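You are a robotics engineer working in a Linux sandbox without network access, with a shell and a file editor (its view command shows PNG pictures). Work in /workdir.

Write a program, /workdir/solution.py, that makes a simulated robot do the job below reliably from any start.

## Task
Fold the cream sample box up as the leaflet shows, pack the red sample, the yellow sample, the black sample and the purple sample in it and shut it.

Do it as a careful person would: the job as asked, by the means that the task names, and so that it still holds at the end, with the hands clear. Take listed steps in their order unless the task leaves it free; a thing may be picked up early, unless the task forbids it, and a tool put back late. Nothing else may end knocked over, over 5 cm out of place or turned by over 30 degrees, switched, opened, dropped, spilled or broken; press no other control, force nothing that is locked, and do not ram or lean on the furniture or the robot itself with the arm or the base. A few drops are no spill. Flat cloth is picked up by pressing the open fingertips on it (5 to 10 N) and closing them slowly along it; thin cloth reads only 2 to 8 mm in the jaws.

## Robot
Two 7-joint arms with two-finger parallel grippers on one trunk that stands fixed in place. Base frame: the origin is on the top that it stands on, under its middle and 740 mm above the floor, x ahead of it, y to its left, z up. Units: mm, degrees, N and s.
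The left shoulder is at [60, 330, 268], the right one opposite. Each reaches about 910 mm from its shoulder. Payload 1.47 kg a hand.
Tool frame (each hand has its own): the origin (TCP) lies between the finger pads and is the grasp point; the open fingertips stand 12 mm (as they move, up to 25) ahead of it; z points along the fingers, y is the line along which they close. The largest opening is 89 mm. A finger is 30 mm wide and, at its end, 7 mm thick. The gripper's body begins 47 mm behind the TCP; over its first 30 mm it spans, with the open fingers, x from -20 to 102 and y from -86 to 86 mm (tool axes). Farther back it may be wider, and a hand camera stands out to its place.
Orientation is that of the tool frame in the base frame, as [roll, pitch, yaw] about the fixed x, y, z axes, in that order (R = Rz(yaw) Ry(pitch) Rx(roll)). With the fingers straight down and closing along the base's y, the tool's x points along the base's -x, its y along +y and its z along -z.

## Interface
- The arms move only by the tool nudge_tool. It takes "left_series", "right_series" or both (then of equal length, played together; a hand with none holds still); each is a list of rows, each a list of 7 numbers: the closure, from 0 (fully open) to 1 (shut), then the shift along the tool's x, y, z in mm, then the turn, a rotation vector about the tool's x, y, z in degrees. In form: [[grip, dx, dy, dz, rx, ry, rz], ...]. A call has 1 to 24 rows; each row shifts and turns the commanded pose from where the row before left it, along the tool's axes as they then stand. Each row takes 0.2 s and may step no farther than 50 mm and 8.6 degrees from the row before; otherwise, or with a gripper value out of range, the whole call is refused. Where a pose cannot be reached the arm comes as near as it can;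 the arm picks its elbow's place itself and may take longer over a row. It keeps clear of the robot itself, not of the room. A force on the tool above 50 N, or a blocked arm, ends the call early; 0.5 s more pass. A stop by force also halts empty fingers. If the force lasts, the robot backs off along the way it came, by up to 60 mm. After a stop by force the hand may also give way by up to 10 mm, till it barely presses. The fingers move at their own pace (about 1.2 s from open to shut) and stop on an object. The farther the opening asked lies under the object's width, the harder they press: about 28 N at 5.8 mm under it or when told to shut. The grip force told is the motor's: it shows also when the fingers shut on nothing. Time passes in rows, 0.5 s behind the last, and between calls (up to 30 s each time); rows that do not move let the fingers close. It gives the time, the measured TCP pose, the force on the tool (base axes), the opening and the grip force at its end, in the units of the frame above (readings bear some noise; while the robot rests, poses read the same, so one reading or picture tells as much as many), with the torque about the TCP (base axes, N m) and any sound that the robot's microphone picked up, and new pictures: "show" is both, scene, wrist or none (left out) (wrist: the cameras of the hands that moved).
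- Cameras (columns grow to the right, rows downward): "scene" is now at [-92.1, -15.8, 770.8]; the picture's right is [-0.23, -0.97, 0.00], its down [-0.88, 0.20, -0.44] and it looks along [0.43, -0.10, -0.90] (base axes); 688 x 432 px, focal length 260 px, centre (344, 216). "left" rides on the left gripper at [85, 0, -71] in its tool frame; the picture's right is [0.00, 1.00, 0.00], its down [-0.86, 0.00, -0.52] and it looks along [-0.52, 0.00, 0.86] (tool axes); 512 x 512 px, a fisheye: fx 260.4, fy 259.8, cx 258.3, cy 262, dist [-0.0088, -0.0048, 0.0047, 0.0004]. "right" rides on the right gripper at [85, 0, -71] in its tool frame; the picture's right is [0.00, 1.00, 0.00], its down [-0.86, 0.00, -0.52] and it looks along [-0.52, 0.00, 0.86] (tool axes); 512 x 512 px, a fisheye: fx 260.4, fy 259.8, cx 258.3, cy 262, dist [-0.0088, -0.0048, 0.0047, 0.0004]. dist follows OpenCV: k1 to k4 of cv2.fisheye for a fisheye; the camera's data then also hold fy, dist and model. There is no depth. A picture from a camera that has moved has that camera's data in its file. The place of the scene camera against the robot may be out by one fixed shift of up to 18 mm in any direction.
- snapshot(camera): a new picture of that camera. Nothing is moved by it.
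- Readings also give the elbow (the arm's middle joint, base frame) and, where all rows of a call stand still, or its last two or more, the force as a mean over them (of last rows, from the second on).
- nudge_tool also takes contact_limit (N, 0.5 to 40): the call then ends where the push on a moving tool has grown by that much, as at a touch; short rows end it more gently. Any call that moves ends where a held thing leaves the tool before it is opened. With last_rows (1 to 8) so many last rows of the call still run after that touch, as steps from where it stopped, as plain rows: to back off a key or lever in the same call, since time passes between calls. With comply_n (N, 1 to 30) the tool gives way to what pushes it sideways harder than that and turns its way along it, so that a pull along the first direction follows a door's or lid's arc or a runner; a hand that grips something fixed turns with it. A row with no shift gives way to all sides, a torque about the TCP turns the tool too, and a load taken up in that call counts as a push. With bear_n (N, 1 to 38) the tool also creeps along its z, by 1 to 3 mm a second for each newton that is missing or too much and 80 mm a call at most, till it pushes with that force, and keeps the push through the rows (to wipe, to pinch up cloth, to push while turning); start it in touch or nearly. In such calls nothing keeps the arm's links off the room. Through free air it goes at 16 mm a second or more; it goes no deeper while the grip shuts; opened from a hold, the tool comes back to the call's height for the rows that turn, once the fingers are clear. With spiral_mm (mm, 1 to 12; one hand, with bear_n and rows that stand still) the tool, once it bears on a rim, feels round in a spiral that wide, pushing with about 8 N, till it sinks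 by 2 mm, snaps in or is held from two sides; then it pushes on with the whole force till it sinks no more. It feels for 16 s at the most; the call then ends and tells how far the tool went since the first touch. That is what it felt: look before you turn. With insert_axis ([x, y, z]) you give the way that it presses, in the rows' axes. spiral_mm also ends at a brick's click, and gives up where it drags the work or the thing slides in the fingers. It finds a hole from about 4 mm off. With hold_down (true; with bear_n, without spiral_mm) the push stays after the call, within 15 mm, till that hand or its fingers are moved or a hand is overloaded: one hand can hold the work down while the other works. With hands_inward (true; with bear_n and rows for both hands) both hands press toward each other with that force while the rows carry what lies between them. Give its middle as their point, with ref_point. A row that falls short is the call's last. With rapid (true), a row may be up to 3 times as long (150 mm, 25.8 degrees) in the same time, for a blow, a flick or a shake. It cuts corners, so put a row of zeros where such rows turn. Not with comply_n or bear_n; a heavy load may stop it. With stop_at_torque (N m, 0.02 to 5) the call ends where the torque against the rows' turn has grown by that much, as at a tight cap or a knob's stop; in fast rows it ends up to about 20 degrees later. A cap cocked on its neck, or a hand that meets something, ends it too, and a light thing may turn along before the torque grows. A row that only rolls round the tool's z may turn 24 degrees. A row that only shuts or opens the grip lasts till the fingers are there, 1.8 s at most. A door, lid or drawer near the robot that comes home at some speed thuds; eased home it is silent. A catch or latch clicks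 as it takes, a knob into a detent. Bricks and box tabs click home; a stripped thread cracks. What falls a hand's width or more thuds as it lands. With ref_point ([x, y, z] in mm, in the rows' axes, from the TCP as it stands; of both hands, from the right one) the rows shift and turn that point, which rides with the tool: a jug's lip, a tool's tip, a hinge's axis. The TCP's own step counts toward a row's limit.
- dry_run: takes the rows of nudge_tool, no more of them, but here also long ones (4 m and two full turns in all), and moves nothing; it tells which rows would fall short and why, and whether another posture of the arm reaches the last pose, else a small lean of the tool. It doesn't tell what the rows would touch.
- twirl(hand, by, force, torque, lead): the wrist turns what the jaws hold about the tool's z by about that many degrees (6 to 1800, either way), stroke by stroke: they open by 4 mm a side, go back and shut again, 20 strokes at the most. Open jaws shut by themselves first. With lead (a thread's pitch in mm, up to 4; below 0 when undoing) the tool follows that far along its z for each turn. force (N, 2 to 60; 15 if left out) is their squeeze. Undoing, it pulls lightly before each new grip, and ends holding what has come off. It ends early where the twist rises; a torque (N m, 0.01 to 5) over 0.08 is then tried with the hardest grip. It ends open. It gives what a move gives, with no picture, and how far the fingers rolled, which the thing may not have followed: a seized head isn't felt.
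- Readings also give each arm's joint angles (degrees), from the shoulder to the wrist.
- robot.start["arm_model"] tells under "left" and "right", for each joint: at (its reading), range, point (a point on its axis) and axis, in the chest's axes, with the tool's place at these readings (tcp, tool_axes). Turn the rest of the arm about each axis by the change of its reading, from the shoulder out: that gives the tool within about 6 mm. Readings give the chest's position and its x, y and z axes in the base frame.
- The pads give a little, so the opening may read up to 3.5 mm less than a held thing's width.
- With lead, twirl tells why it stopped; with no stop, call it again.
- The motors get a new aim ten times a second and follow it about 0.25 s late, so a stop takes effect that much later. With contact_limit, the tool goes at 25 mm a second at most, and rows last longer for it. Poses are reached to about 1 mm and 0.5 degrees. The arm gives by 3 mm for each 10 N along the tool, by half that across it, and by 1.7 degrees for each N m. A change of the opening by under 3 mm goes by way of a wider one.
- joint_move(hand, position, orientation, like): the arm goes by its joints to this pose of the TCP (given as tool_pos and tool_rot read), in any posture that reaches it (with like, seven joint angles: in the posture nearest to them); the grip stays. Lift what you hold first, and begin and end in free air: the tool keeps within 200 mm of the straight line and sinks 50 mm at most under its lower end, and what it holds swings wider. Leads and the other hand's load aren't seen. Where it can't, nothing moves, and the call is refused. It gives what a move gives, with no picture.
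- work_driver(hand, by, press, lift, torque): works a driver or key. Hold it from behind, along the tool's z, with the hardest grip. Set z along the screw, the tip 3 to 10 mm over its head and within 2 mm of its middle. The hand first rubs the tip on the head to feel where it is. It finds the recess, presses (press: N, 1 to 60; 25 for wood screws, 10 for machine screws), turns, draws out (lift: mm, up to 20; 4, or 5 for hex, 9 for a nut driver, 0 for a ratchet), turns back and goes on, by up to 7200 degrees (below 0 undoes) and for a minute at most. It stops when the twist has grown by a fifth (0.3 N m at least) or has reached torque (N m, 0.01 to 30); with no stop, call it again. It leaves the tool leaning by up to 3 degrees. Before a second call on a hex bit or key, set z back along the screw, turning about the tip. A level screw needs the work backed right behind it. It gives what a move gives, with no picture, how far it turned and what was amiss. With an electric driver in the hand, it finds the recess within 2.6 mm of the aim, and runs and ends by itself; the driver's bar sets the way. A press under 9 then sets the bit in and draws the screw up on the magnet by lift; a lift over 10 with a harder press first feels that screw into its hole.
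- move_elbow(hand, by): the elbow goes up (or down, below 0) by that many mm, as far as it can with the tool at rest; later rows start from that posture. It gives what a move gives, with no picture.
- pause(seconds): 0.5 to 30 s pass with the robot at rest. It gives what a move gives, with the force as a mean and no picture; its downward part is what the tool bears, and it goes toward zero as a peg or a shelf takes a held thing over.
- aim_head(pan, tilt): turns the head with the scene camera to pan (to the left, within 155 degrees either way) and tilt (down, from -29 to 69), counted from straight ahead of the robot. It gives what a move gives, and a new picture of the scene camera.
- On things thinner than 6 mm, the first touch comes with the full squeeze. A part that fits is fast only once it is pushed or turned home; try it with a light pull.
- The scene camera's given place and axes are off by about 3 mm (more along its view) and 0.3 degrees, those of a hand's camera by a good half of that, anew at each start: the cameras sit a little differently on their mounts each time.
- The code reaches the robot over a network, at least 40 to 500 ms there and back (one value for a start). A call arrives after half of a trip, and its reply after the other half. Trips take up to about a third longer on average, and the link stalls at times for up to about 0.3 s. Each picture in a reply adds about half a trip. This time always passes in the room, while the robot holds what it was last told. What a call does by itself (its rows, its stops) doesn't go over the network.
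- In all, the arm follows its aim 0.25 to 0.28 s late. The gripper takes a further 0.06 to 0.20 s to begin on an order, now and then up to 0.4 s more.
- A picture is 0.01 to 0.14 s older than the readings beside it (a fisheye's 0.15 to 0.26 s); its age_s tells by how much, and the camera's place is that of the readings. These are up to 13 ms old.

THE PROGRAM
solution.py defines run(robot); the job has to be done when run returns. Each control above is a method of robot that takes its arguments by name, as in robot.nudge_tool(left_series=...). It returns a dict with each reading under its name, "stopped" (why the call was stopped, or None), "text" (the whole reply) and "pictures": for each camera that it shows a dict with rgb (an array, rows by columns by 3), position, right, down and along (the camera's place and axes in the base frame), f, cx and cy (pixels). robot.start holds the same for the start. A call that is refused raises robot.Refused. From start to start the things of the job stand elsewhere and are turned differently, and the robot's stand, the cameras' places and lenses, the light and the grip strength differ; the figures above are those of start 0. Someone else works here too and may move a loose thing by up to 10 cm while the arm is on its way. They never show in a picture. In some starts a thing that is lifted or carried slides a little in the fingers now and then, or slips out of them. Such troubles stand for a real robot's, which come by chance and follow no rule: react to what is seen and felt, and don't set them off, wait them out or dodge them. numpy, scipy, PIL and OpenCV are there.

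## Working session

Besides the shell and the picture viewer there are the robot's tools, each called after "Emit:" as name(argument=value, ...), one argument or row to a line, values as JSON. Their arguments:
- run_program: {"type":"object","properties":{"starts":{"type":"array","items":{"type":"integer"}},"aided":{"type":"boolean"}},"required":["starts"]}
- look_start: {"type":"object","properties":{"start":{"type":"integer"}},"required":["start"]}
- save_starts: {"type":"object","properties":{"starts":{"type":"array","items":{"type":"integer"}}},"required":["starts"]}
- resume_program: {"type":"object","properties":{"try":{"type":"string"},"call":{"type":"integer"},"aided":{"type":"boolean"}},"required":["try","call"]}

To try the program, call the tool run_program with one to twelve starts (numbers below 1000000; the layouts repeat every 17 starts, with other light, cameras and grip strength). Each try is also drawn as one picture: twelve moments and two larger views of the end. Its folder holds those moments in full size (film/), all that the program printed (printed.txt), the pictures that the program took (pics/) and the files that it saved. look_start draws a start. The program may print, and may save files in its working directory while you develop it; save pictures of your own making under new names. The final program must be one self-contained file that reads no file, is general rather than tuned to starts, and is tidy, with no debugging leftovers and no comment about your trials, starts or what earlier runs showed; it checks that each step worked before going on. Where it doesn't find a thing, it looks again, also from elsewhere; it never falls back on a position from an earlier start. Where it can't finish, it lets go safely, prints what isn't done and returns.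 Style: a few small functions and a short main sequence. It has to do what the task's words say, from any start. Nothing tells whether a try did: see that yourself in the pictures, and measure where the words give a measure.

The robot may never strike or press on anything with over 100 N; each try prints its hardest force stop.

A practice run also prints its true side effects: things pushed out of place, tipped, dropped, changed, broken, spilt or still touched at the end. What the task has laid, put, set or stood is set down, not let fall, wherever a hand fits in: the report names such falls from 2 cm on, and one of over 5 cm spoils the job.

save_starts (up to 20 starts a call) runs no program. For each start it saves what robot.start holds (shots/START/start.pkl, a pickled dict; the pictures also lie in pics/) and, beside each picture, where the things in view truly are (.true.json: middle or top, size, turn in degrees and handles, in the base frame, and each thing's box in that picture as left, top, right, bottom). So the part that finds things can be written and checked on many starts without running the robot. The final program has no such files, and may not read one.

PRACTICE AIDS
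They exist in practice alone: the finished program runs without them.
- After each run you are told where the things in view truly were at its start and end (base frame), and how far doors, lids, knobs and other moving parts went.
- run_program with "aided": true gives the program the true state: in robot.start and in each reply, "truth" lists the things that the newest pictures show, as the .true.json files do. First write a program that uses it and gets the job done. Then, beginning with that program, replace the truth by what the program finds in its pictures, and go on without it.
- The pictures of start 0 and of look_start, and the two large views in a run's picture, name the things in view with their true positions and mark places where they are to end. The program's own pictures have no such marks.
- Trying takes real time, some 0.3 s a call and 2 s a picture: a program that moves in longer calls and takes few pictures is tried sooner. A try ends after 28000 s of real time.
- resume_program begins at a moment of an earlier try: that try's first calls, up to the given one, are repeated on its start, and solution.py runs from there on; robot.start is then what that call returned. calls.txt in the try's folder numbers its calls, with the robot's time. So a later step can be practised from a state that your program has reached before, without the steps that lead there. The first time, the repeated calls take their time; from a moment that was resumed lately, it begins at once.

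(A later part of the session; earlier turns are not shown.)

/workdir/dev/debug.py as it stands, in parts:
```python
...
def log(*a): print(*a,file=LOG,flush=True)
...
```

```bash
cd /workdir; dev/lg 086_start30 'front wall' 1 | cut -c1-260; echo; dev/lg 086_start17 'front wall' 1 | cut -c1-260
```

```text
===== BEGIN front wall r23 [296.9 -32. 255. ]
#142 joint_move {'hand': 'left', l tip[0.2 43.9 112.4] e[-86.6 43.3 1.8] F[-1.6 0.1 0. ] g23.9/0.1 T Lbe=-24 Lfe=89 Ls=78 Rbe=-27 Rfe=89 Rs=90 [297. -32. -104.8]
#143 {'l': 1} t=265.2 l tip[0.1 44.1 112.7] e[0.1 0.1 -0.1] F[-0.1 0.3 -0.6] g0.0/17.2 T 
#144 joint_move {'hand': 'right', r tip[0.1 -144.5 110.5] e[-245.8 -379.1 -189.6] F[-0.5 0.7 0. ] g0.1/15.4 T 
#145 {'r': 1} t=269.4 r tip[-0.1 -144.1 110.6] e[-0.1 0.3 -0.1] F[-0.2 -0.1 0.6] g48.5/0.0 T  LOOK ['l', 'r'] moved 0.4 err [0.2 -0.5 -0.2] | Lbe=-20 Lfe=90 Ls=88 Rbe=-20 Rfe=90 Rs=88
#148 {'l': 4} t=271.9 l tip[-0.7 43.7 15.3] e[-0.7 -0.3 0.1] F[0.1 0.5 1.9] g0.0/17.2 T [296.9 -32. -104.7]
#149 {'l': 5} t=273.7 l tip[0.2 42. 8.8] e[0.8 0.4 2.9] F[-0.5 0.3 5.4] g0.0/15.5 T [296.9 -32.3 -104.7]
#150 {'l': 2} t=274.9 l tip[0.1 42.1 8.6] e[1.6 2. 5.8] F[-1.3 -0.8 11.8] g0.0/14.7 T 
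#151 {'l': 2} t=276.0 l tip[0.2 42.1 8.4] e[2.5 3.8 8.8] F[-2.2 -1.4 17.4] g0.0/15.0 T 
#152 {'l': 3} t=277.4 l tip[0.1 42. 8.2] e[3.5 5.9 11.8] F[-0.4 -0.5 21.7] g0.0/14.9 T 
#153 {'l': 3} t=278.8 l tip[0.3 41.7 8.1] e[4.5 8.5 15. ] F[0.5 2.7 24.7] g0.0/15.1 T 
#154 {'l': 2} t=279.9 l tip[0.3 41.7 8.1] e[4.7 9.8 16.5] F[-1.8 1.8 30.9] g0.0/15.7 T 
#155 {'l': 1} t=280.9 l tip[0.3 41.7 8.1] e[5. 10.7 15.9] F[0.1 5.6 26.2] g0.0/14.7 T  LOOK ['r'] moved 1.2 err [-0.5 0.6 0. ] | Lbe=-20 Lfe=90 Ls=88 Rbe=-20 Rfe=90 Rs=88
#157 {'r': 6} t=283.3 l tip[0.9 40.6 8.1] e[5. 10.7 15.9] F[0.3 5.2 27.4] g0.0/15.2 r tip[0.5 -144.9 14.2] e[0.5 -0.4 -0.1] F[0. 0.2 0.5] g48.5/0.1 T [297. -32. -104.8]
#158 {'r': 3} t=284.7 l tip[0.9 40.5 8.1] e[5. 10.6 15.9] F[0.3 4.6 26.3] g0.0/14.9 r tip[-0.7 -144.4 0.3] e[-0.7 -0. 0.6] F[4. -0.6 4.9] g48.8/0.9 T 
#159 {'r': 6} t=286.6 l tip[0.7 40.6 8.1] e[4.9 10.6 15.9] F[0.7 5.2 26.7] g0.0/15.2 r tip[-1.1 -136.5 0.3] e[-1.3 -3.7 0.6] F[0.1 -6.6 1.7] g50.0/4.3 T Lbe=-23 [296.8 -32. -104.7]
#160 {'r': 1} t=287.5 l tip[0.9 40.6 8.1] e[4.9 10.6 15.9] F[0.5 4.5 26.4] g0.0/15.4 r tip[-1. -136.2 0.1] e[-1.4 -4.3 0.7] F[2.8 -9.2 7. ] g50.9/5.5 T [297. -32. -104.8]
#161 {'r': 1} t=288.5 l tip[0.9 40.6 8.1] e[4.9 10.6 15.9] F[-0.5 5.1 26.6] g0.0/15.3 r tip[-1. -136.2 0.3] e[-1.7 -4.4 0.9] F[-2.8 -8.6 2.5] g50.2/4.8 T 
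#162 {'r': 3} t=290.4 l tip[0.9 40.9 8.1] e[5. 10.9 15.9] F[0.3 4.5 25.9] g0.0/14.8 r tip[-0.4 -135.2 6. ] e[-0.4 -5.9 -0.3] F[-0. -12.5 1.1] g51.0/5.9 T iw=4 wt=5 [297.2 -32.2 -104.8]
#163 {'r': 3} t=291.7 l tip[0.9 40.9 8.1] e[5. 11.2 15.9] F[1. 5.9 27.3] g0.0/14.7 r tip[-0.4 -128.7 22.5] e[-0.4 -6.5 0.3] F[0.7 -14.8 3.7] g52.0/7.4 T iw=16 wt=15 [297.4 -32.4 -104.5]
#164 {'r': 3} t=293.0 l tip[0.8 40.8 8. ] e[4.9 11.4 15.9] F[1.1 6.6 25.6] g0.0/14.9 r tip[-1.1 -112.7 40.5] e[-1.1 -5.5 2.6] F[5.2 -9.2 9.9] g50.9/6.7 T iw=51 wt=11 [297.8 -32.2 -104.8]
#165 {'r': 3} t=294.9 l tip[0.8 40.5 8. ] e[4.9 11.3 15.9] F[0.6 4.8 26.4] g0.0/15.3 r tip[-0.3 -142. 32.7] e[-0.3 -0.5 0.2] F[0.8 0.3 -0.4] g48.1/0.0 T iw=21
#166 {'r': 3} t=296.2 l tip[0.9 40.5 8. ] e[4.9 11.2 15.9] F[1.1 5.5 26.1] g0.0/15.9 r tip[-0.7 -143.6 3.7] e[-0.7 -0.2 0.2] F[-0.3 0.3 -0.7] g48.1/0.1 T 
#167 {'r': 7} t=298.4 l tip[0.9 40.5 8.1] e[4.9 11.2 15.9] F[0.2 5.1 26.6] g0.0/15.1 r tip[-0.7 -125.1 20.3] e[-0.7 -1.6 0.8] F[-0.1 -3.6 0.8] g49.1/1.2 T fw=2 iw=33 wt=7
#168 {'r': 4} t=299.9 l tip[0.9 40.6 8.1] e[4.9 11.2 15.9] F[0.9 5.8 25.8] g0.0/15.4 r tip[-1.4 -100.2 30.3] e[-1.4 -2.2 1.3] F[0.1 -2.6 1.4] g49.1/1.3 T fw=9 iw=55 wt=14 [297.6 -32.2 -105. ]
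#169 {'r': 4} t=301.6 l tip[0.9 40.5 8.1] e[4.9 11.1 15.9] F[1.1 5.2 26.2] g0.0/15.2 r tip[-1.5 -118.4 24.9] e[-1.5 -0.9 1.4] F[1. -2.1 1.6] g2.9/18.1 T Rbe=-26 fw=7 iw=67 wt=15 [297.4 -32.2 -105. ]
#170 {'r': 12} t=304.7 l tip[1. 40.3 8.4] e[5.1 10.8 16.2] F[-0.1 4.3 28.7] g0.0/14.7 r tip[-0.7 -63. 72. ] e[-0.7 -2.7 0.1] F[-3.2 -4.4 -2.3] g2.9/18.2 T Lfe=90 Rfe=90 bw=2 fw=89 iw=12 [297.2 -32.6 -104.5]
#171 pause {'seconds': 2} t=307.4 l tip[1. 40.5 8.4] e[5.2 10.7 16.2] F[0.2 5.4 26.8] g0.0/15.4 r tip[-0.6 -62.6 71.9] e[-0.4 -2.7 0. ] F[-1.8 -2.5 -1.2] g2.9/17.7 T fw=90 [296.6 -32.8 -104.4]
#172 {'r': 7} t=309.7 l tip[0.8 40.4 8.1] e[5.2 10.5 15.9] F[0.5 4.5 26.3] g0.0/14.7 r tip[-0.6 -92. 118.5] e[-0.6 -0.5 1. ] F[0.1 -0.6 -0.1] g48.4/0.0 T Rfe=89 fw=48 iw=28 wt=3
#173 {'r': 7} t=311.9 l tip[0.9 40.6 8.1] e[5.2 10.5 15.9] F[0.7 4.3 27.2] g0.0/15.0 r tip[59.1 -141.7 66.4] e[-0.9 -1.2 0.9] F[-0.7 -0.4 0.5] g48.4/0.1 T fw=46 iw=32
#174 {'r': 12} t=315.0 l tip[0.9 40.4 8.1] e[5.2 10.4 15.9] F[0.7 4.2 26.9] g0.0/14.8 r tip[59.2 -65.6 70.5] e[-0.8 -1.3 1. ] F[0.6 -1.1 0.7] g48.4/0.1 T Rfe=90 fw=90 iw=42 wt=7
#175 {'r': 13} t=318.6 stopped in row 13 (right hand): the force on the tool passed its limit at 53 N (the readings are from after l tip[0.6 40.6 8.6] e[4.9 10.4 16.4] F[-1.2 -1.1 3.2] g0.0/15.0 r tip[58.5 -49. 39.8] e[-1.5 6.2 20.2] F[3.2 -1.5 9.4] g32.4/11.2
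#176 {'l': 5} t=320.3 l tip[0.1 70. 77.1] e[-0.1 0.6 -0.8] F[-0.3 0.2 0.5] g0.0/17.0 r tip[58.4 -49.7 38.8] e[-0.4 -0.7 -1. ] F[1.1 -2.8 6.7] g30.6/6.2 T Lfe=91 iw=106 [300. -33.1 -104.8]
#177 {'r': 1} t=322.6 r tip[58.8 -49.9 39. ] e[0. -0.9 -0.8] F[0.5 -0.6 1.7] g80.8/0.1 T Lfe=89 Ls=82 Rfe=89 fw=87 iw=88 wt=8 [312.2 -37. -104. ]
#178 {'l': 3, 'r': 3} t=324.0 l tip[0.7 69.9 111.6] e[0.2 0.1 -0.9] F[-0.7 0.7 0.1] g0.0/16.9 r tip[60. -50.5 108.6] e[1.2 -0.6 -2.1] F[-0. -0.2 0.3] g80.5/0.1 T fw=52 iw=58 wt=3 [316.8 -38. -103. ] LOOK ['l', 'r'] moved 19.7 err [0.2 -0.9 -0.1] | Lbe=-20 Lfe=
===== #129 r23 fw=47/52 wt=5/3 iw=27/58
===== Setback: the front wall has not stayed folded
#181 {'l': 2, 'r': 2} t=326.4 l tip[-0.1 50.9 145.8] e[-0.8 0.4 -0.3] F[-0. -0.8 0.4] g0.0/16.8 r tip[57. -71.2 142.2] e[0.4 0.3 -2.2] F[-0.3 -0.7 0.8] g80.5/0.0 T 


===== BEGIN front wall r23 [297.5 -29.9 256.9]
#162 joint_move {'hand': 'left', l tip[0.1 44.2 113.1] e[-86.2 43.1 2.5] F[-0.1 0.3 -0.3] g24.2/0.0 T Lbe=-20 Lfe=89 Ls=88 Rbe=-26 Rfe=89 Rs=89 [298. -29.8 -102.8]
#163 {'l': 1} t=279.3 l tip[-0.6 44.6 112.6] e[-0.6 0.6 -0.1] F[-0.2 1.1 0.1] g0.0/22.8 T 
#164 joint_move {'hand': 'right', r tip[0. -144.9 110.7] e[-255.8 -371.1 -189.4] F[-0. 0.1 -1.1] g0.2/22.6 T 
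#165 {'r': 1} t=283.8 r tip[-0.2 -144.5 110.6] e[-0.2 -0.1 -0.1] F[-0.1 -0.5 -0.7] g48.2/0.0 T  LOOK ['l', 'r'] moved 0.9 err [1. -0.9 -0.2] | Lbe=-20 Lfe=90 Ls=88 Rbe=-20 Rfe=90 Rs=88
#168 {'l': 4} t=285.9 l tip[-0.9 43.7 15.9] e[-0.9 -0.3 0.8] F[0.4 0.5 0.3] g0.0/22.9 T 
#169 {'l': 5} t=287.5 l tip[0.6 42.7 8.6] e[1.3 1.1 2.6] F[-0.9 -0.5 5.8] g0.0/22.2 T 
#170 {'l': 2} t=288.5 l tip[0.7 42.7 8.2] e[2.2 2.7 5.5] F[-0.8 1.3 11.7] g0.0/22.3 T 
#171 {'l': 2} t=289.5 l tip[0.6 42.7 8.2] e[3.1 4.3 8.6] F[-1. 0.6 14.7] g0.0/22.1 T 
#172 {'l': 2} t=290.5 l tip[0.6 42.6 7.9] e[4. 5.9 11.6] F[-0.7 0.2 21.6] g0.0/21.9 T 
#173 {'l': 3} t=291.7 l tip[0.3 42.9 8.1] e[4.5 8.8 15. ] F[0.9 2. 26. ] g0.0/21.8 T  LOOK ['r'] moved 0.7 err [1. -0.3 -0.2] | Lbe=-20 Lfe=90 Ls=88 Rbe=-20 Rfe=90 Rs=88
#175 {'r': 6} t=294.1 l tip[0.2 42.2 8.1] e[4.5 8.8 15. ] F[-0.6 1.7 27.2] g0.0/21.6 r tip[-0.6 -143.6 15.3] e[-0.6 0.9 1. ] F[0.6 -1.3 0.3] g48.2/0.1 T 
#176 {'r': 3} t=295.3 l tip[0.2 42.2 8.1] e[4.5 8.8 15. ] F[0.9 3. 27. ] g0.0/22.2 r tip[-0.8 -144.9 0.8] e[-0.8 -0.5 1.1] F[-0.4 0.4 1.2] g48.2/0.1 T 
#177 {'r': 6} t=297.1 l tip[0.2 42.2 8.1] e[4.5 8.8 15. ] F[0.2 2.9 26. ] g0.0/22.2 r tip[-0.7 -136.2 0.3] e[-0.8 -3.4 0.6] F[-1. -7. 0.8] g49.8/3.9 T 
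#178 {'r': 1} t=297.9 l tip[0.2 42.3 8.1] e[4.5 8.9 15. ] F[1. 1.7 26.7] g0.0/21.7 r tip[-0.6 -135.8 0.2] e[-0.5 -3.8 0.6] F[-0.4 -10.4 1.8] g50.0/5.5 T 
#179 {'r': 3} t=299.2 l tip[0.3 42.6 8.1] e[4.6 9.3 14.9] F[0.9 1.8 26. ] g0.0/22.2 r tip[-0.1 -134.6 5.4] e[-0.1 -5.1 -1.1] F[0.4 -11.8 0.8] g50.3/5.5 T iw=4 wt=4 [298.4 -30. -103.1]
#180 {'r': 3} t=300.4 l tip[0. 42.7 8. ] e[4.4 9.8 14.8] F[0.9 3.2 25.2] g0.0/22.5 r tip[-0.2 -128.1 23.2] e[-0.2 -5.7 0.7] F[0.6 -14.4 4. ] g50.7/7.5 T iw=15 wt=15 [299. -30. -102.8]
#181 {'r': 3} t=302.1 l tip[0.1 42.5 8. ] e[4.4 10.2 14.8] F[0.8 4.6 26.3] g0.0/21.9 r tip[-0.9 -111.6 40.9] e[-0.9 -4.3 2.6] F[4.9 -11. 11.1] g50.4/6.1 T iw=49 wt=14 [299.4 -30. -103.1]
#182 {'r': 3} t=303.3 l tip[0.2 42.2 8. ] e[4.4 10.2 14.8] F[-0.1 4.7 25. ] g0.0/21.5 r tip[0.2 -141.4 33.3] e[0.2 -0. 0.8] F[0.2 0.5 0.3] g48.3/0.1 T iw=20 wt=3
#183 {'r': 3} t=304.6 l tip[0.2 42.1 8. ] e[4.4 10.1 14.8] F[1. 4.5 24.9] g0.0/21.9 r tip[-1.1 -143.9 4. ] e[-1.1 -0.5 0.5] F[0.1 -0.2 0.1] g48.3/0.1 T [299.2 -30. -103. ]
#184 {'r': 7} t=306.6 l tip[0.2 42.1 8. ] e[4.4 10. 14.8] F[1.1 5.6 25.2] g0.0/21.7 r tip[-0.6 -124.3 19.8] e[-0.6 -0.9 0.3] F[0.3 -2.9 0.5] g48.9/1.4 T fw=4 iw=30 wt=8
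#185 {'r': 4} t=308.0 l tip[0.2 42.2 8. ] e[4.4 10. 14.8] F[1. 4.7 25.1] g0.0/22.1 r tip[-0.3 -98.8 29. ] e[-0.3 -0.9 0. ] F[0.5 -3.6 1.9] g49.3/2.2 T fw=6 iw=58 wt=16
#186 {'r': 4} t=309.4 l tip[0.2 42.2 8. ] e[4.4 10. 14.8] F[0.5 5. 25.9] g0.0/22.1 r tip[-0.6 -117.8 23.3] e[-0.6 -0.3 -0.2] F[0.4 -4.4 2.1] g2.7/24.6 T fw=3 iw=72 wt=15
#187 {'r': 12} t=312.4 l tip[0.3 42. 8. ] e[4.5 9.9 14.8] F[1.2 4.3 25.4] g0.0/22.3 r tip[0. -62.2 71. ] e[0. -2. -0.9] F[-4.3 -3.2 -1.7] g3.5/25.2 T Lfe=90 Rfe=90 fw=90 iw=12 [299. -30.4 -102.6]
#188 pause {'seconds': 2} t=315.0 l tip[0.2 42.1 8. ] e[4.6 9.8 14.8] F[0.5 3.6 25.6] g0.0/21.8 r tip[0.1 -62. 70.8] e[0.2 -1.9 -1.1] F[-3.7 -3.5 -2. ] g3.5/24.7 T iw=11
#189 {'r': 7} t=317.0 l tip[0.2 42.1 8. ] e[4.6 9.7 14.8] F[1.2 3.8 25.5] g0.0/22.0 r tip[-0.1 -92.7 118.6] e[-0.1 -1.3 1.1] F[0.3 1. -0.6] g48.7/0.1 T Rfe=89 fw=48 iw=29 wt=4
#190 {'r': 7} t=319.0 l tip[0.2 42.2 8. ] e[4.6 9.7 14.8] F[0.4 5. 25.1] g0.0/22.1 r tip[61.4 -141. 66.7] e[1.4 -0.6 1.2] F[-0.7 0.4 0.2] g48.7/0.0 T fw=47 iw=30 wt=5
#191 {'r': 12} t=322.0 l tip[0.2 42.1 8. ] e[4.6 9.6 14.8] F[0.2 3.4 25.4] g0.0/21.5 r tip[59.9 -64.5 69.9] e[-0.1 -0.3 0.4] F[1.2 -2.5 0.4] g48.7/0.0 T Rfe=90 fw=90 iw=43 wt=8
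#192 {'r': 13} t=325.7 l tip[0.2 42.2 8. ] e[4.6 9.6 14.8] F[0.1 4.1 25.6] g0.0/21.8 r tip[60. -55. 21.1] e[-0. 0.2 1.5] F[-0.2 0.8 2.4] g28.0/0.7 T iw=130 wt=14
#193 {'r': 12} t=328.7 l tip[0.4 40.4 8.1] e[4.8 7.8 15. ] F[0.4 1.2 26.8] g0.0/21.9 r tip[58.4 -60.9 9.9] e[-1.6 2.2 1.3] F[-2.8 6.6 -0.2] g17.2/13.9 T Ls=89 Rs=90 fw=91 iw=129 wt=36 [297.2 -29.6 -103.2]
#194 {'r': 1} t=329.7 l tip[0.2 42.1 8.1] e[4.9 7.7 15. ] F[0.2 0.8 27.1] g0.0/22.1 r tip[58.4 -61.1 9.8] e[-1.4 0.2 1.2] F[-2.5 -0.5 2.4] g13.1/26.5 T iw=127 wt=45 [297. -29.6 -103.4]
#195 {'l': 8} t=332.0 l tip[-68.8 -59. 67. ] e[-0.8 1. 0.3] F[0.4 1. 0.2] g0.0/22.7 T iw=121 wt=58 [297.8 -31.6 -103.2]
#196 {'r': 1} t=333.5 r tip[59.6 -62.1 9.1] e[-0.1 -0.9 0.5] F[0.7 -1. 0.9] g11.4/6.8 T iw=122 wt=53 [296.8 -31. -103. ]
#197 {'l': 1} t=334.4 l tip[-68.8 -59.2 59.5] e[-0.8 0.8 0.8] F[-0.3 -0.1 0.6] g0.0/22.6 T wt=54 [296.7 -31. -103.1]
#198 {'l': 5} t=336.0 l tip[-67.8 -59.5 51.8] e[-0.8 1.5 2.2] F[-2.5 -1.4 7.2] g0.0/22.8 T wt=55 [296.9 -31.1 -103.3]
#199 {'l': 2} t=337.0 l tip[-67.6 -59.1 51.4] e[-0.4 3.2 5. ] F[-1.9 -1.5 13.3] g0.0/22.8 T iw=121 wt=56
#200 {'l': 2} t=338.0 l tip[-67.5 -58.9 51. ] e[-0.1 4.7 7.8] F[-5.8 -0.4 17.7] g0.0/22.4 T fw=90 iw=119 wt=59 [297.2 -31. -103. ]
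#201 {'l': 2} t=339.0 l tip[-67.6 -58.7 49.4] e[0.7 5.8 9.4] F[-3.4 1.2 18.6] g0.0/23.0 T iw=101 wt=80
#202 {'l': 2} t=340.0 l tip[-67.5 -58.3 49.2] e[1. 7. 12.4] F[-5.1 1.1 25.8] g0.0/22.8 | heard: click, click T iw=100 wt=81
#203 {'l': 1} t=340.8 l tip[-67.4 -58. 48.5] e[1.3 7.5 13.2] F[-4. 0.8 27.5] g0.0/22.0 r tip[60. -62.1 8.9] e[0.2 -0.8 0.3] F[2. -1.2 1.5] g9.8/2.5 T iw=97 wt=84 [297. -30.9 -102.8]
#204 {'l': 6} t=342.6 l tip[-99.6 -59.2 116.7] e[-0.5 0.1 0.2] F[-1. -0.1 0.7] g0.0/23.4 T [298. -31. -103.2]
#205 {'r': 1} t=344.4 r tip[59.8 -62. 8.9] e[0.1 -0.8 0.3] F[-0.5 -0.7 -0.2] g80.9/0.0 T fw=89 wt=82 [297.8 -31. -103. ]
#206 {'r': 5} t=346.0 r tip[60.4 -63.5 111.2] e[0.5 -1.6 0.6] F[0.1 -0.4 -0.6] g80.9/0.0 T [297.7 -31. -103.1] LOOK ['l', 'r'] moved 1.9 err [1.3 -2.8 -0. ] | Lbe=-20 Lfe=90 Ls=88 Rbe=-20 Rfe=90 Rs=88 fw=89 iw=93 wt=87
===== #149 r23 fw=89/89 wt=87/82 iw=93/97
```

```bash
cd /workdir; cat > /tmp/fw.py <<'E'
import re,glob,sys
for f in sorted(sum([glob.glob(f'/workdir/runs/{p}/log.txt') for p in sys.argv[1:]],[])):
    L=open(f).read().split('\n');on=False
    for i,l in enumerate(L):
        if 'BEGIN' in l: on='front wall' in l; cur={};first=None;head=l[22:].split('[')[0]
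        if not on: continue
        if l.strip().startswith('T '):
            cur=dict(re.findall(r'(\w+)=(-?\d+)',l));first=first or cur
        m=re.match(r"#(\d+) nudge_tool \{'([lr])': (\d+)\}",l)
        if m:
            t=[x for x in L[i+1:i+4] if x.strip().startswith(m[2]+' tip')]
            if t:
                tip=[float(x) for x in re.search(r'tip\[(.*?)\]',t[0])[1].split()]
                if abs(abs(tip[0])-60)<4 and 15<tip[2]<50 and -60<tip[1]<-40 and int(m[3])>6:
                    nxt=next((x for x in L[i+1:i+16] if x.strip().startswith('T ')),'');n=dict(re.findall(r'(\w+)=(-?\d+)',nxt))
                    print(f.split('/')[3],m[1],head,'STOP' if 'stopped' in l else 'ok  ',tip,re.search(r'F\[.*?\]',t[0])[0],[cur.get(k) for k in('Ls','Rs','Lfe','Rfe','fw','wt','iw')],[n.get(k) for k in('Ls','Rs','Lfe','Rfe','fw','wt','iw')])
E
python3 /tmp/fw.py '08[3-6]*' | tr -d "'"
```

```text
083_start0 186  r26   STOP [59.3, -55.0, 35.6] F[ 0.7 -0.3  3.4] [92, 89, None, 91, 89, 9, 43] [92, 89, 90, 91, 89, 15, 113]
083_start1 180  r23   ok   [60.1, -57.8, 33.8] F[ 0.2 -1.9  2.9] [92, 90, None, 91, 90, 4, 47] [92, 90, 91, 89, 84, 9, 122]
083_start1 181  r23   STOP [60.0, -59.8, 29.3] F[-0.6 -0.2 -0.2] [92, 90, 91, 89, 84, 9, 122] [92, 90, 90, 90, 90, 10, 139]
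083_start1 235  r16   ok   [60.5, -56.6, 30.8] F[-0.2 -0.9 -0.1] [92, 91, None, 89, 52, 40, 80] [92, 91, 90, 89, 66, 40, 80]
083_start1 283  r17   ok   [59.8, -57.6, 32.0] F[-0.2 -0.6  0.5] [92, 92, None, 90, 52, 19, 80] [92, 92, 90, 90, 66, 24, 84]
083_start1 334  r23   ok   [60.5, -57.9, 34.5] F[ 2.3 -1.4  5.9] [92, 92, 89, 89, 52, 21, 80] [92, 92, 89, 89, 66, 29, 94]
083_start1 384  r20   ok   [58.1, -56.5, 32.1] F[ 0.8 -0.9 -0.3] [92, 92, None, 89, 52, 39, 80] [92, 92, 89, 89, 67, 39, 80]
083_start1 431  r19   ok   [59.2, -58.3, 32.2] F[ 0.3 -0.4 -0.2] [92, 92, None, 89, 52, 17, 80] [92, 92, 89, 89, 66, 24, 81]
083_start1 482  r23   ok   [58.4, -56.2, 30.7] F[ 0.7 -0.9  0.5] [92, 92, 89, 89, 52, 22, 80] [92, 92, 89, 89, 67, 24, 83]
083_start1 534  r24   ok   [60.4, -56.6, 33.6] F[ 1.6 -2.4  6.7] [92, 92, 89, 89, 52, 21, 80] [92, 92, 89, 89, 68, 27, 96]
083_start10 175  l24   ok   [59.0, -53.8, 36.4] F[-0.1 -1.4  6.6] [92, 90, None, 92, 90, 16, 33] [92, 90, 91, 92, 90, 30, 95]
083_start10 176  l24   ok   [56.7, -59.9, 15.6] F[ 0.7 -2.7 16.4] [92, 90, 91, 92, 90, 30, 95] [92, 90, 90, 90, 91, 37, 129]
083_start10 223  l29   ok   [59.9, -57.0, 35.2] F[ 3.7 -3.6  8.6] [92, 91, None, 89, 52, 41, 72] [92, 92, 90, 106, 66, 40, 82]
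083_start10 225  l29   STOP [58.3, -53.8, 40.7] F[ 0.3 -5.2  7. ] [92, 92, 90, 107, 75, 9, 110] [92, 92, 90, 107, 78, 9, 110]
083_start10 242  l24   ok   [58.9, -57.1, 32.0] F[-0.5 -0.1  0.2] [92, 92, None, 92, 52, 29, 72] [92, 92, 90, 92, 65, 32, 83]
083_start10 244  l24   ok   [57.2, -59.4, 21.0] F[ 5.5 -4.  28.1] [92, 92, 90, 92, 68, 14, 106] [92, 92, 92, 92, 69, 18, 104]
083_start10 289  l22   ok   [60.3, -55.3, 34.0] F[ 0.8 -0.3  4.8] [92, 92, None, 89, 52, 24, 72] [92, 92, 89, 89, 68, 36, 87]
083_start10 336  l23   ok   [60.1, -55.7, 31.5] F[ 1.  -2.2  0.3] [92, 92, None, 89, 52, 41, 72] [92, 92, 90, 90, 66, 42, 76]
083_start10 338  l23   ok   [57.4, -56.9, 20.9] F[ 4.9  1.3 24.9] [92, 92, 90, 91, 71, 15, 108] [92, 92, 91, 91, 72, 16, 107]
083_start10 383  l21   ok   [60.5, -55.4, 30.8] F[ 0.1 -1.2 -0.1] [92, 92, None, 89, 52, 19, 72] [92, 92, 89, 89, 65, 26, 81]
083_start10 403  l21   ok   [-63.7, -56.6, 49.0] F[-1.7 -1.2  8. ] [92, 92, 89, 89, 64, 22, 101] [92, 92, 89, 89, 64, 22, 100]
083_start10 430  l20   ok   [60.2, -56.0, 32.4] F[-0.3 -0.3  1.2] [92, 92, None, 89, 52, 23, 72] [92, 92, 89, 89, 69, 33, 90]
083_start10 432  l20   ok   [56.3, -57.4, 19.2] F[ 7.1 -1.2 26.1] [92, 92, 89, 89, 72, 10, 113] [92, 92, 89, 89, 73, 13, 110]
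083_start10 456  l20   ok   [-62.6, -55.8, 48.8] F[-1.4 -0.2 15.1] [92, 92, 90, 90, 85, 5, 128] [92, 92, 90, 90, 85, 5, 129]
083_start12 168  l44   ok   [59.2, -57.0, 33.9] F[-2.  -1.6  2.7] [92, 89, None, 91, 90, 10, 41] [92, 89, 91, 91, 91, 13, 127]
083_start3 162  r28   ok   [59.5, -56.6, 34.6] F[ 0.6 -1.9  5.4] [92, 90, None, 92, 88, 4, 48] [92, 90, 90, 90, 84, 10, 122]
083_start3 211  r24   ok   [59.9, -56.1, 34.2] F[ 4.1 -1.1  8.5] [92, 90, 89, 89, 52, 41, 72] [92, 91, 89, 97, 67, 35, 88]
083_start3 213  r24   STOP [58.4, -52.4, 38.3] F[-0.6 -0.2  4.3] [92, 92, 89, 100, 76, 7, 115] [92, 92, 89, 100, 80, 6, 116]
083_start3 231  r27   ok   [60.3, -57.0, 31.4] F[ 0.5  0.4 -0.4] [92, 92, None, 92, 52, 27, 72] [92, 92, 90, 92, 65, 30, 83]
083_start3 283  r23   ok   [59.4, -56.4, 32.4] F[-0.1  0.1  1.2] [92, 92, None, 89, 52, 24, 72] [92, 92, 89, 89, 69, 35, 88]
083_start3 334  r21   ok   [60.8, -56.5, 31.8] F[ 0.6 -0.1  0.4] [92, 92, 89, 89, 52, 23, 72] [92, 92, 89, 89, 72, 35, 89]
083_start3 382  r19   ok   [60.3, -56.1, 32.8] F[ 0.9 -0.6  5.2] [92, 92, None, 89, 52, 20, 72] [92, 92, 89, 89, 70, 32, 91]
083_start3 434  r22   ok   [60.7, -56.7, 31.5] F[ 0.8 -1.7  0.6] [92, 92, 89, 89, 52, 40, 72] [92, 92, 89, 89, 65, 41, 77]
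083_start3 436  r22   ok   [56.6, -58.0, 15.7] F[ 4.7 -2.5 23.7] [92, 92, 89, 89, 70, 15, 108] [92, 92, 91, 91, 72, 12, 111]
083_start3 481  r20   ok   [60.1, -56.2, 31.3] F[-0.9 -1.1  0.2] [92, 92, None, 89, 52, 17, 72] [92, 92, 89, 89, 66, 24, 75]
083_start4 146  r17   ok   [-59.5, -55.6, 34.9] F[0.3 0.7 5.3] [92, 92, 91, None, 86, 40, 11] [92, 92, 90, 90, 87, 98, 23]
083_start4 194  r22   ok   [-61.1, -58.2, 36.2] F[-2.8  0.1  9.6] [92, 92, 89, None, 51, 57, 49] [92, 92, 90, 90, 63, 60, 61]
083_start4 213  r14   ok   [-60.2, -58.7, 36.2] F[-2.5 -1.3 11. ] [92, 92, 91, None, 51, 42, 63] [92, 92, 91, 91, 63, 42, 80]
083_start4 237  l4   ok   [60.3, -58.6, 35.8] F[ 4.8 -3.1  9.7] [92, 92, None, 90, 51, 41, 65] [92, 92, 91, 91, 64, 42, 81]
083_start4 268  l20   ok   [59.7, -55.6, 33.5] F[ 1.9 -0.6  6. ] [92, 90, None, 90, 51, 40, 66] [92, 92, 90, 98, 69, 41, 82]
083_start4 318  l21   ok   [59.5, -58.2, 35.1] F[ 3.3 -4.2 11.1] [92, 92, None, 89, 51, 32, 66] [92, 92, 91, 89, 64, 36, 87]
083_start5 157  l25   ok   [-59.3, -55.1, 36.4] F[0.3 0.6 5.7] [92, 92, 91, 92, 89, 8, 44] [92, 92, 91, 92, 89, 13, 113]
083_start5 202  l21   ok   [-60.3, -57.7, 32.7] F[ 0.4 -1.  -0.3] [92, 92, 89, 89, 52, 40, 72] [92, 92, 90, 90, 65, 42, 77]
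083_start5 253  l24   ok   [-60.1, -57.4, 31.9] F[-0.4 -1.2  0.9] [92, 92, 89, 89, 52, 18, 72] [92, 92, 89, 89, 65, 24, 74]
083_start5 306  l27   ok   [-59.8, -56.8, 32.0] F[-1.2 -0.8  1. ] [92, 92, 89, 89, 52, 24, 72] [92, 92, 89, 89, 66, 26, 81]
084_start1 198  r24   ok   [59.1, -51.7, 34.1] F[13.1  1.  35.7] [78, 88, None, 90, 89, 8, 44] [81, 88, 90, 90, 89, 15, 105]
084_start1 199  r24   ok   [58.4, -59.9, 15.1] F[ 3.7  4.9 15.3] [81, 88, 90, 90, 89, 15, 105] [86, 88, 90, 90, 90, 47, 117]
084_start11 171  l21   ok   [58.1, -52.0, 27.1] F[ 6.4  0.4 19.8] [82, 89, None, 90, 90, 10, 42] [83, 89, 90, 90, 89, 22, 109]
084_start14 172  l15   STOP [-59.5, -54.6, 22.6] F[-0.2 -0.6  2. ] [90, 90, 90, None, 90, 7, 44] [90, 90, 90, 90, 88, 12, 129]
084_start15 148  r26   ok   [-59.3, -54.3, 21.1] F[-0.2  1.7  4.8] [90, 83, 90, None, 87, 37, 14] [90, 90, 90, 91, 90, 98, 44]
084_start15 170  r27   ok   [-59.7, -56.6, 31.7] F[-0.1 -0.2  0. ] [90, 90, 90, None, 89, 81, 98] [90, 90, 90, 90, 89, 81, 98]
084_start15 224  r28   ok   [-59.3, -56.1, 31.4] F[-0.3 -0.8  0.1] [90, 90, 90, None, 89, 93, 86] [90, 90, 90, 90, 89, 93, 86]
084_start15 278  r30   ok   [-60.9, -56.7, 32.2] F[-0.8 -0.5 -0.4] [90, 90, 90, None, 89, 93, 86] [90, 90, 90, 90, 89, 93, 86]
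084_start15 314  r30   ok   [62.3, -58.3, 49.6] F[0.4 0.2 1.3] [90, 90, 90, 90, 90, 95, 86] [90, 90, 90, 90, 90, 95, 86]
084_start16 173  r29   STOP [57.2, -47.9, 40.2] F[ 2.3 -2.1  9. ] [77, 90, None, 90, 91, 6, 46] [81, 90, 91, 90, 91, 8, 103]
084_start16 193  r47   ok   [60.1, -55.6, 48.0] F[ 0.4 -1.3  0.9] [82, 90, None, 90, 52, None, 58] [82, 90, None, 90, 90, 5, 82]
084_start16 194  r47   ok   [59.4, -52.3, 23.4] F[2.8 3.6 8. ] [82, 90, None, 90, 90, 5, 82] [85, 90, 90, 90, 90, 17, 124]
084_start4 145  r17   ok   [-59.6, -54.5, 20.9] F[-1.3  0.3  3.9] [84, 89, 90, None, 89, 28, 20] [89, 89, 89, 89, 88, 89, 53]
084_start4 146  r17   STOP [-59.5, -53.5, 17.8] F[0.4 2.7 1.6] [89, 89, 89, 89, 88, 89, 53] [90, 90, 90, 90, 88, 94, 45]
084_start6 208  r19   STOP [-60.3, -54.2, 22.6] F[ 0.3 -0.5  1.6] [85, 89, 90, None, 89, 30, 20] [90, 90, 90, 90, 88, 97, 43]
084_start8 179  l3   ok   [60.0, -45.8, 34.1] F[ 4.  -1.5 31.5] [77, 88, None, 90, 91, 10, 40] [80, 88, None, 93, 91, 11, 100]
084_start8 180  l3   ok   [59.7, -57.9, 15.7] F[ 0.5  3.5 12.5] [80, 88, None, 93, 91, 11, 100] [86, 88, 90, 90, 89, 42, 116]
086_start17 192  r23   ok   [60.0, -55.0, 21.1] F[-0.2  0.8  2.4] [88, 89, None, 90, 90, 8, 43] [88, 89, 90, 90, 90, 14, 130]
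086_start2 233  l17   STOP [59.2, -48.5, 38.5] F[-0.5 -4.1  3.9] [78, 88, None, 90, 90, 6, 45] [80, 88, None, 90, 91, 10, 102]
086_start2 253  l4   ok   [58.5, -45.8, 26.6] F[ 1.5  9.8 11.2] [82, 88, None, 89, 51, 2, 57] [90, 90, 88, 88, 72, 10, 112]
086_start2 254  l4   ok   [56.3, -51.0, 16.6] F[-0.1 16.4 10.6] [90, 90, 88, 88, 72, 10, 112] [90, 90, 88, 88, 72, 10, 113]
086_start2 327  r12   ok   [-57.4, -45.5, 27.9] F[-0.8  9.3  9.8] [89, 88, 88, 88, 51, 3, 68] [90, 90, 89, 89, 81, 9, 119]
086_start2 401  r14   ok   [-58.7, -46.4, 26.8] F[ 0.7  9.8 10. ] [89, 88, 88, 88, 51, 3, 72] [90, 92, 89, 98, 75, 8, 114]
086_start2 402  r14   ok   [-57.4, -50.6, 17.5] F[ 1.4 16.7 11. ] [90, 92, 89, 98, 75, 8, 114] [90, 92, 88, 97, 74, 8, 115]
086_start20 171  r25   ok   [59.4, -55.1, 20.2] F[0.1 2.9 2.7] [88, 88, None, 90, 90, 6, 44] [88, 88, 90, 90, 89, 13, 132]
086_start21 154  r20   ok   [-59.6, -55.4, 20.3] F[0.2 1.4 3.3] [88, 89, 90, None, 88, 16, 38] [88, 89, 89, 90, 88, 24, 122]
086_start22 193  l28   ok   [-59.2, -55.2, 20.9] F[-0.1 -1.5  5.4] [89, 87, 90, None, 91, 7, 42] [89, 87, 90, 90, 90, 13, 131]
086_start23 164  r37   ok   [-59.5, -54.7, 20.1] F[1.2 2.5 1.5] [88, 85, 90, None, 90, 16, 34] [88, 86, 90, 90, 90, 28, 118]
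086_start24 190  l29   ok   [-59.9, -51.5, 24.8] F[-0.7  3.5  6.5] [89, 83, 90, None, 89, 6, 44] [89, 84, 90, 90, 90, 19, 118]
086_start25 185  r9   ok   [-59.1, -51.9, 33.6] F[-16.6   6.4  41.3] [80, 89, 91, None, 90, 8, 42] [81, 89, 90, 91, 89, 16, 104]
086_start25 186  r9   STOP [-59.5, -54.6, 26.4] F[-1.4 -1.1  4.3] [81, 89, 90, 91, 89, 16, 104] [84, 89, 89, 91, 89, 27, 110]
086_start25 204  r8   ok   [-60.1, -53.8, 46.8] F[ 0.3 -0.7  0.7] [85, 89, 89, None, 51, 10, 64] [85, 89, 89, None, 83, 14, 82]
086_start25 205  r8   ok   [-59.4, -55.1, 19.2] F[-0.2  1.1  1.6] [85, 89, 89, None, 83, 14, 82] [87, 89, 90, 91, 90, 22, 126]
086_start27 171  r17   STOP [59.7, -48.1, 38.2] F[ 0.2 -2.2  5.4] [78, 89, None, 90, 89, 6, 45] [81, 89, 90, 90, 90, 10, 102]
086_start27 192  r3   ok   [58.8, -54.9, 47.3] F[-0.8 -1.   1.1] [82, 89, None, 89, 51, 3, 60] [82, 89, None, 90, 90, 7, 82]
086_start27 193  r3   ok   [59.9, -50.6, 27.2] F[ 7.3  3.5 18.3] [82, 89, None, 90, 90, 7, 82] [83, 89, 90, 90, 90, 15, 115]
086_start29 186  l34   ok   [59.1, -51.0, 28.2] F[ 6.1 -3.6 24.7] [81, 89, None, 90, 91, 10, 40] [83, 89, None, 90, 90, 19, 108]
086_start30 175  r23   STOP [58.5, -49.0, 39.8] F[ 3.2 -1.5  9.4] [78, 90, None, 90, 90, 7, 42] [81, 90, 90, 90, 90, 10, 103]
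086_start30 196  r41   ok   [58.2, -51.2, 23.5] F[2.  7.  7.9] [82, 90, None, 89, 52, 4, 59] [90, 90, 88, 88, 67, 11, 111]
086_start30 256  r22   ok   [60.0, -55.6, 46.8] F[-0.7 -0.7  2. ] [89, 90, None, 87, 47, 4, 67] [89, 89, None, 89, 84, 6, 89]
086_start30 257  r22   ok   [59.4, -53.4, 20.2] F[-1.2  3.4  1.2] [89, 89, None, 89, 84, 6, 89] [90, 90, 90, 90, 89, 10, 134]
086_start32 249  r23   ok   [-59.8, -54.3, 24.4] F[-0.6  4.7 10.6] [83, 83, 91, None, 91, 17, 31] [85, 85, 89, 89, 88, 44, 97]
086_start32 250  r23   STOP [-60.3, -53.6, 22.6] F[0.  0.3 0.6] [85, 85, 89, 89, 88, 44, 97] [85, 85, 89, 89, 88, 43, 99]
```

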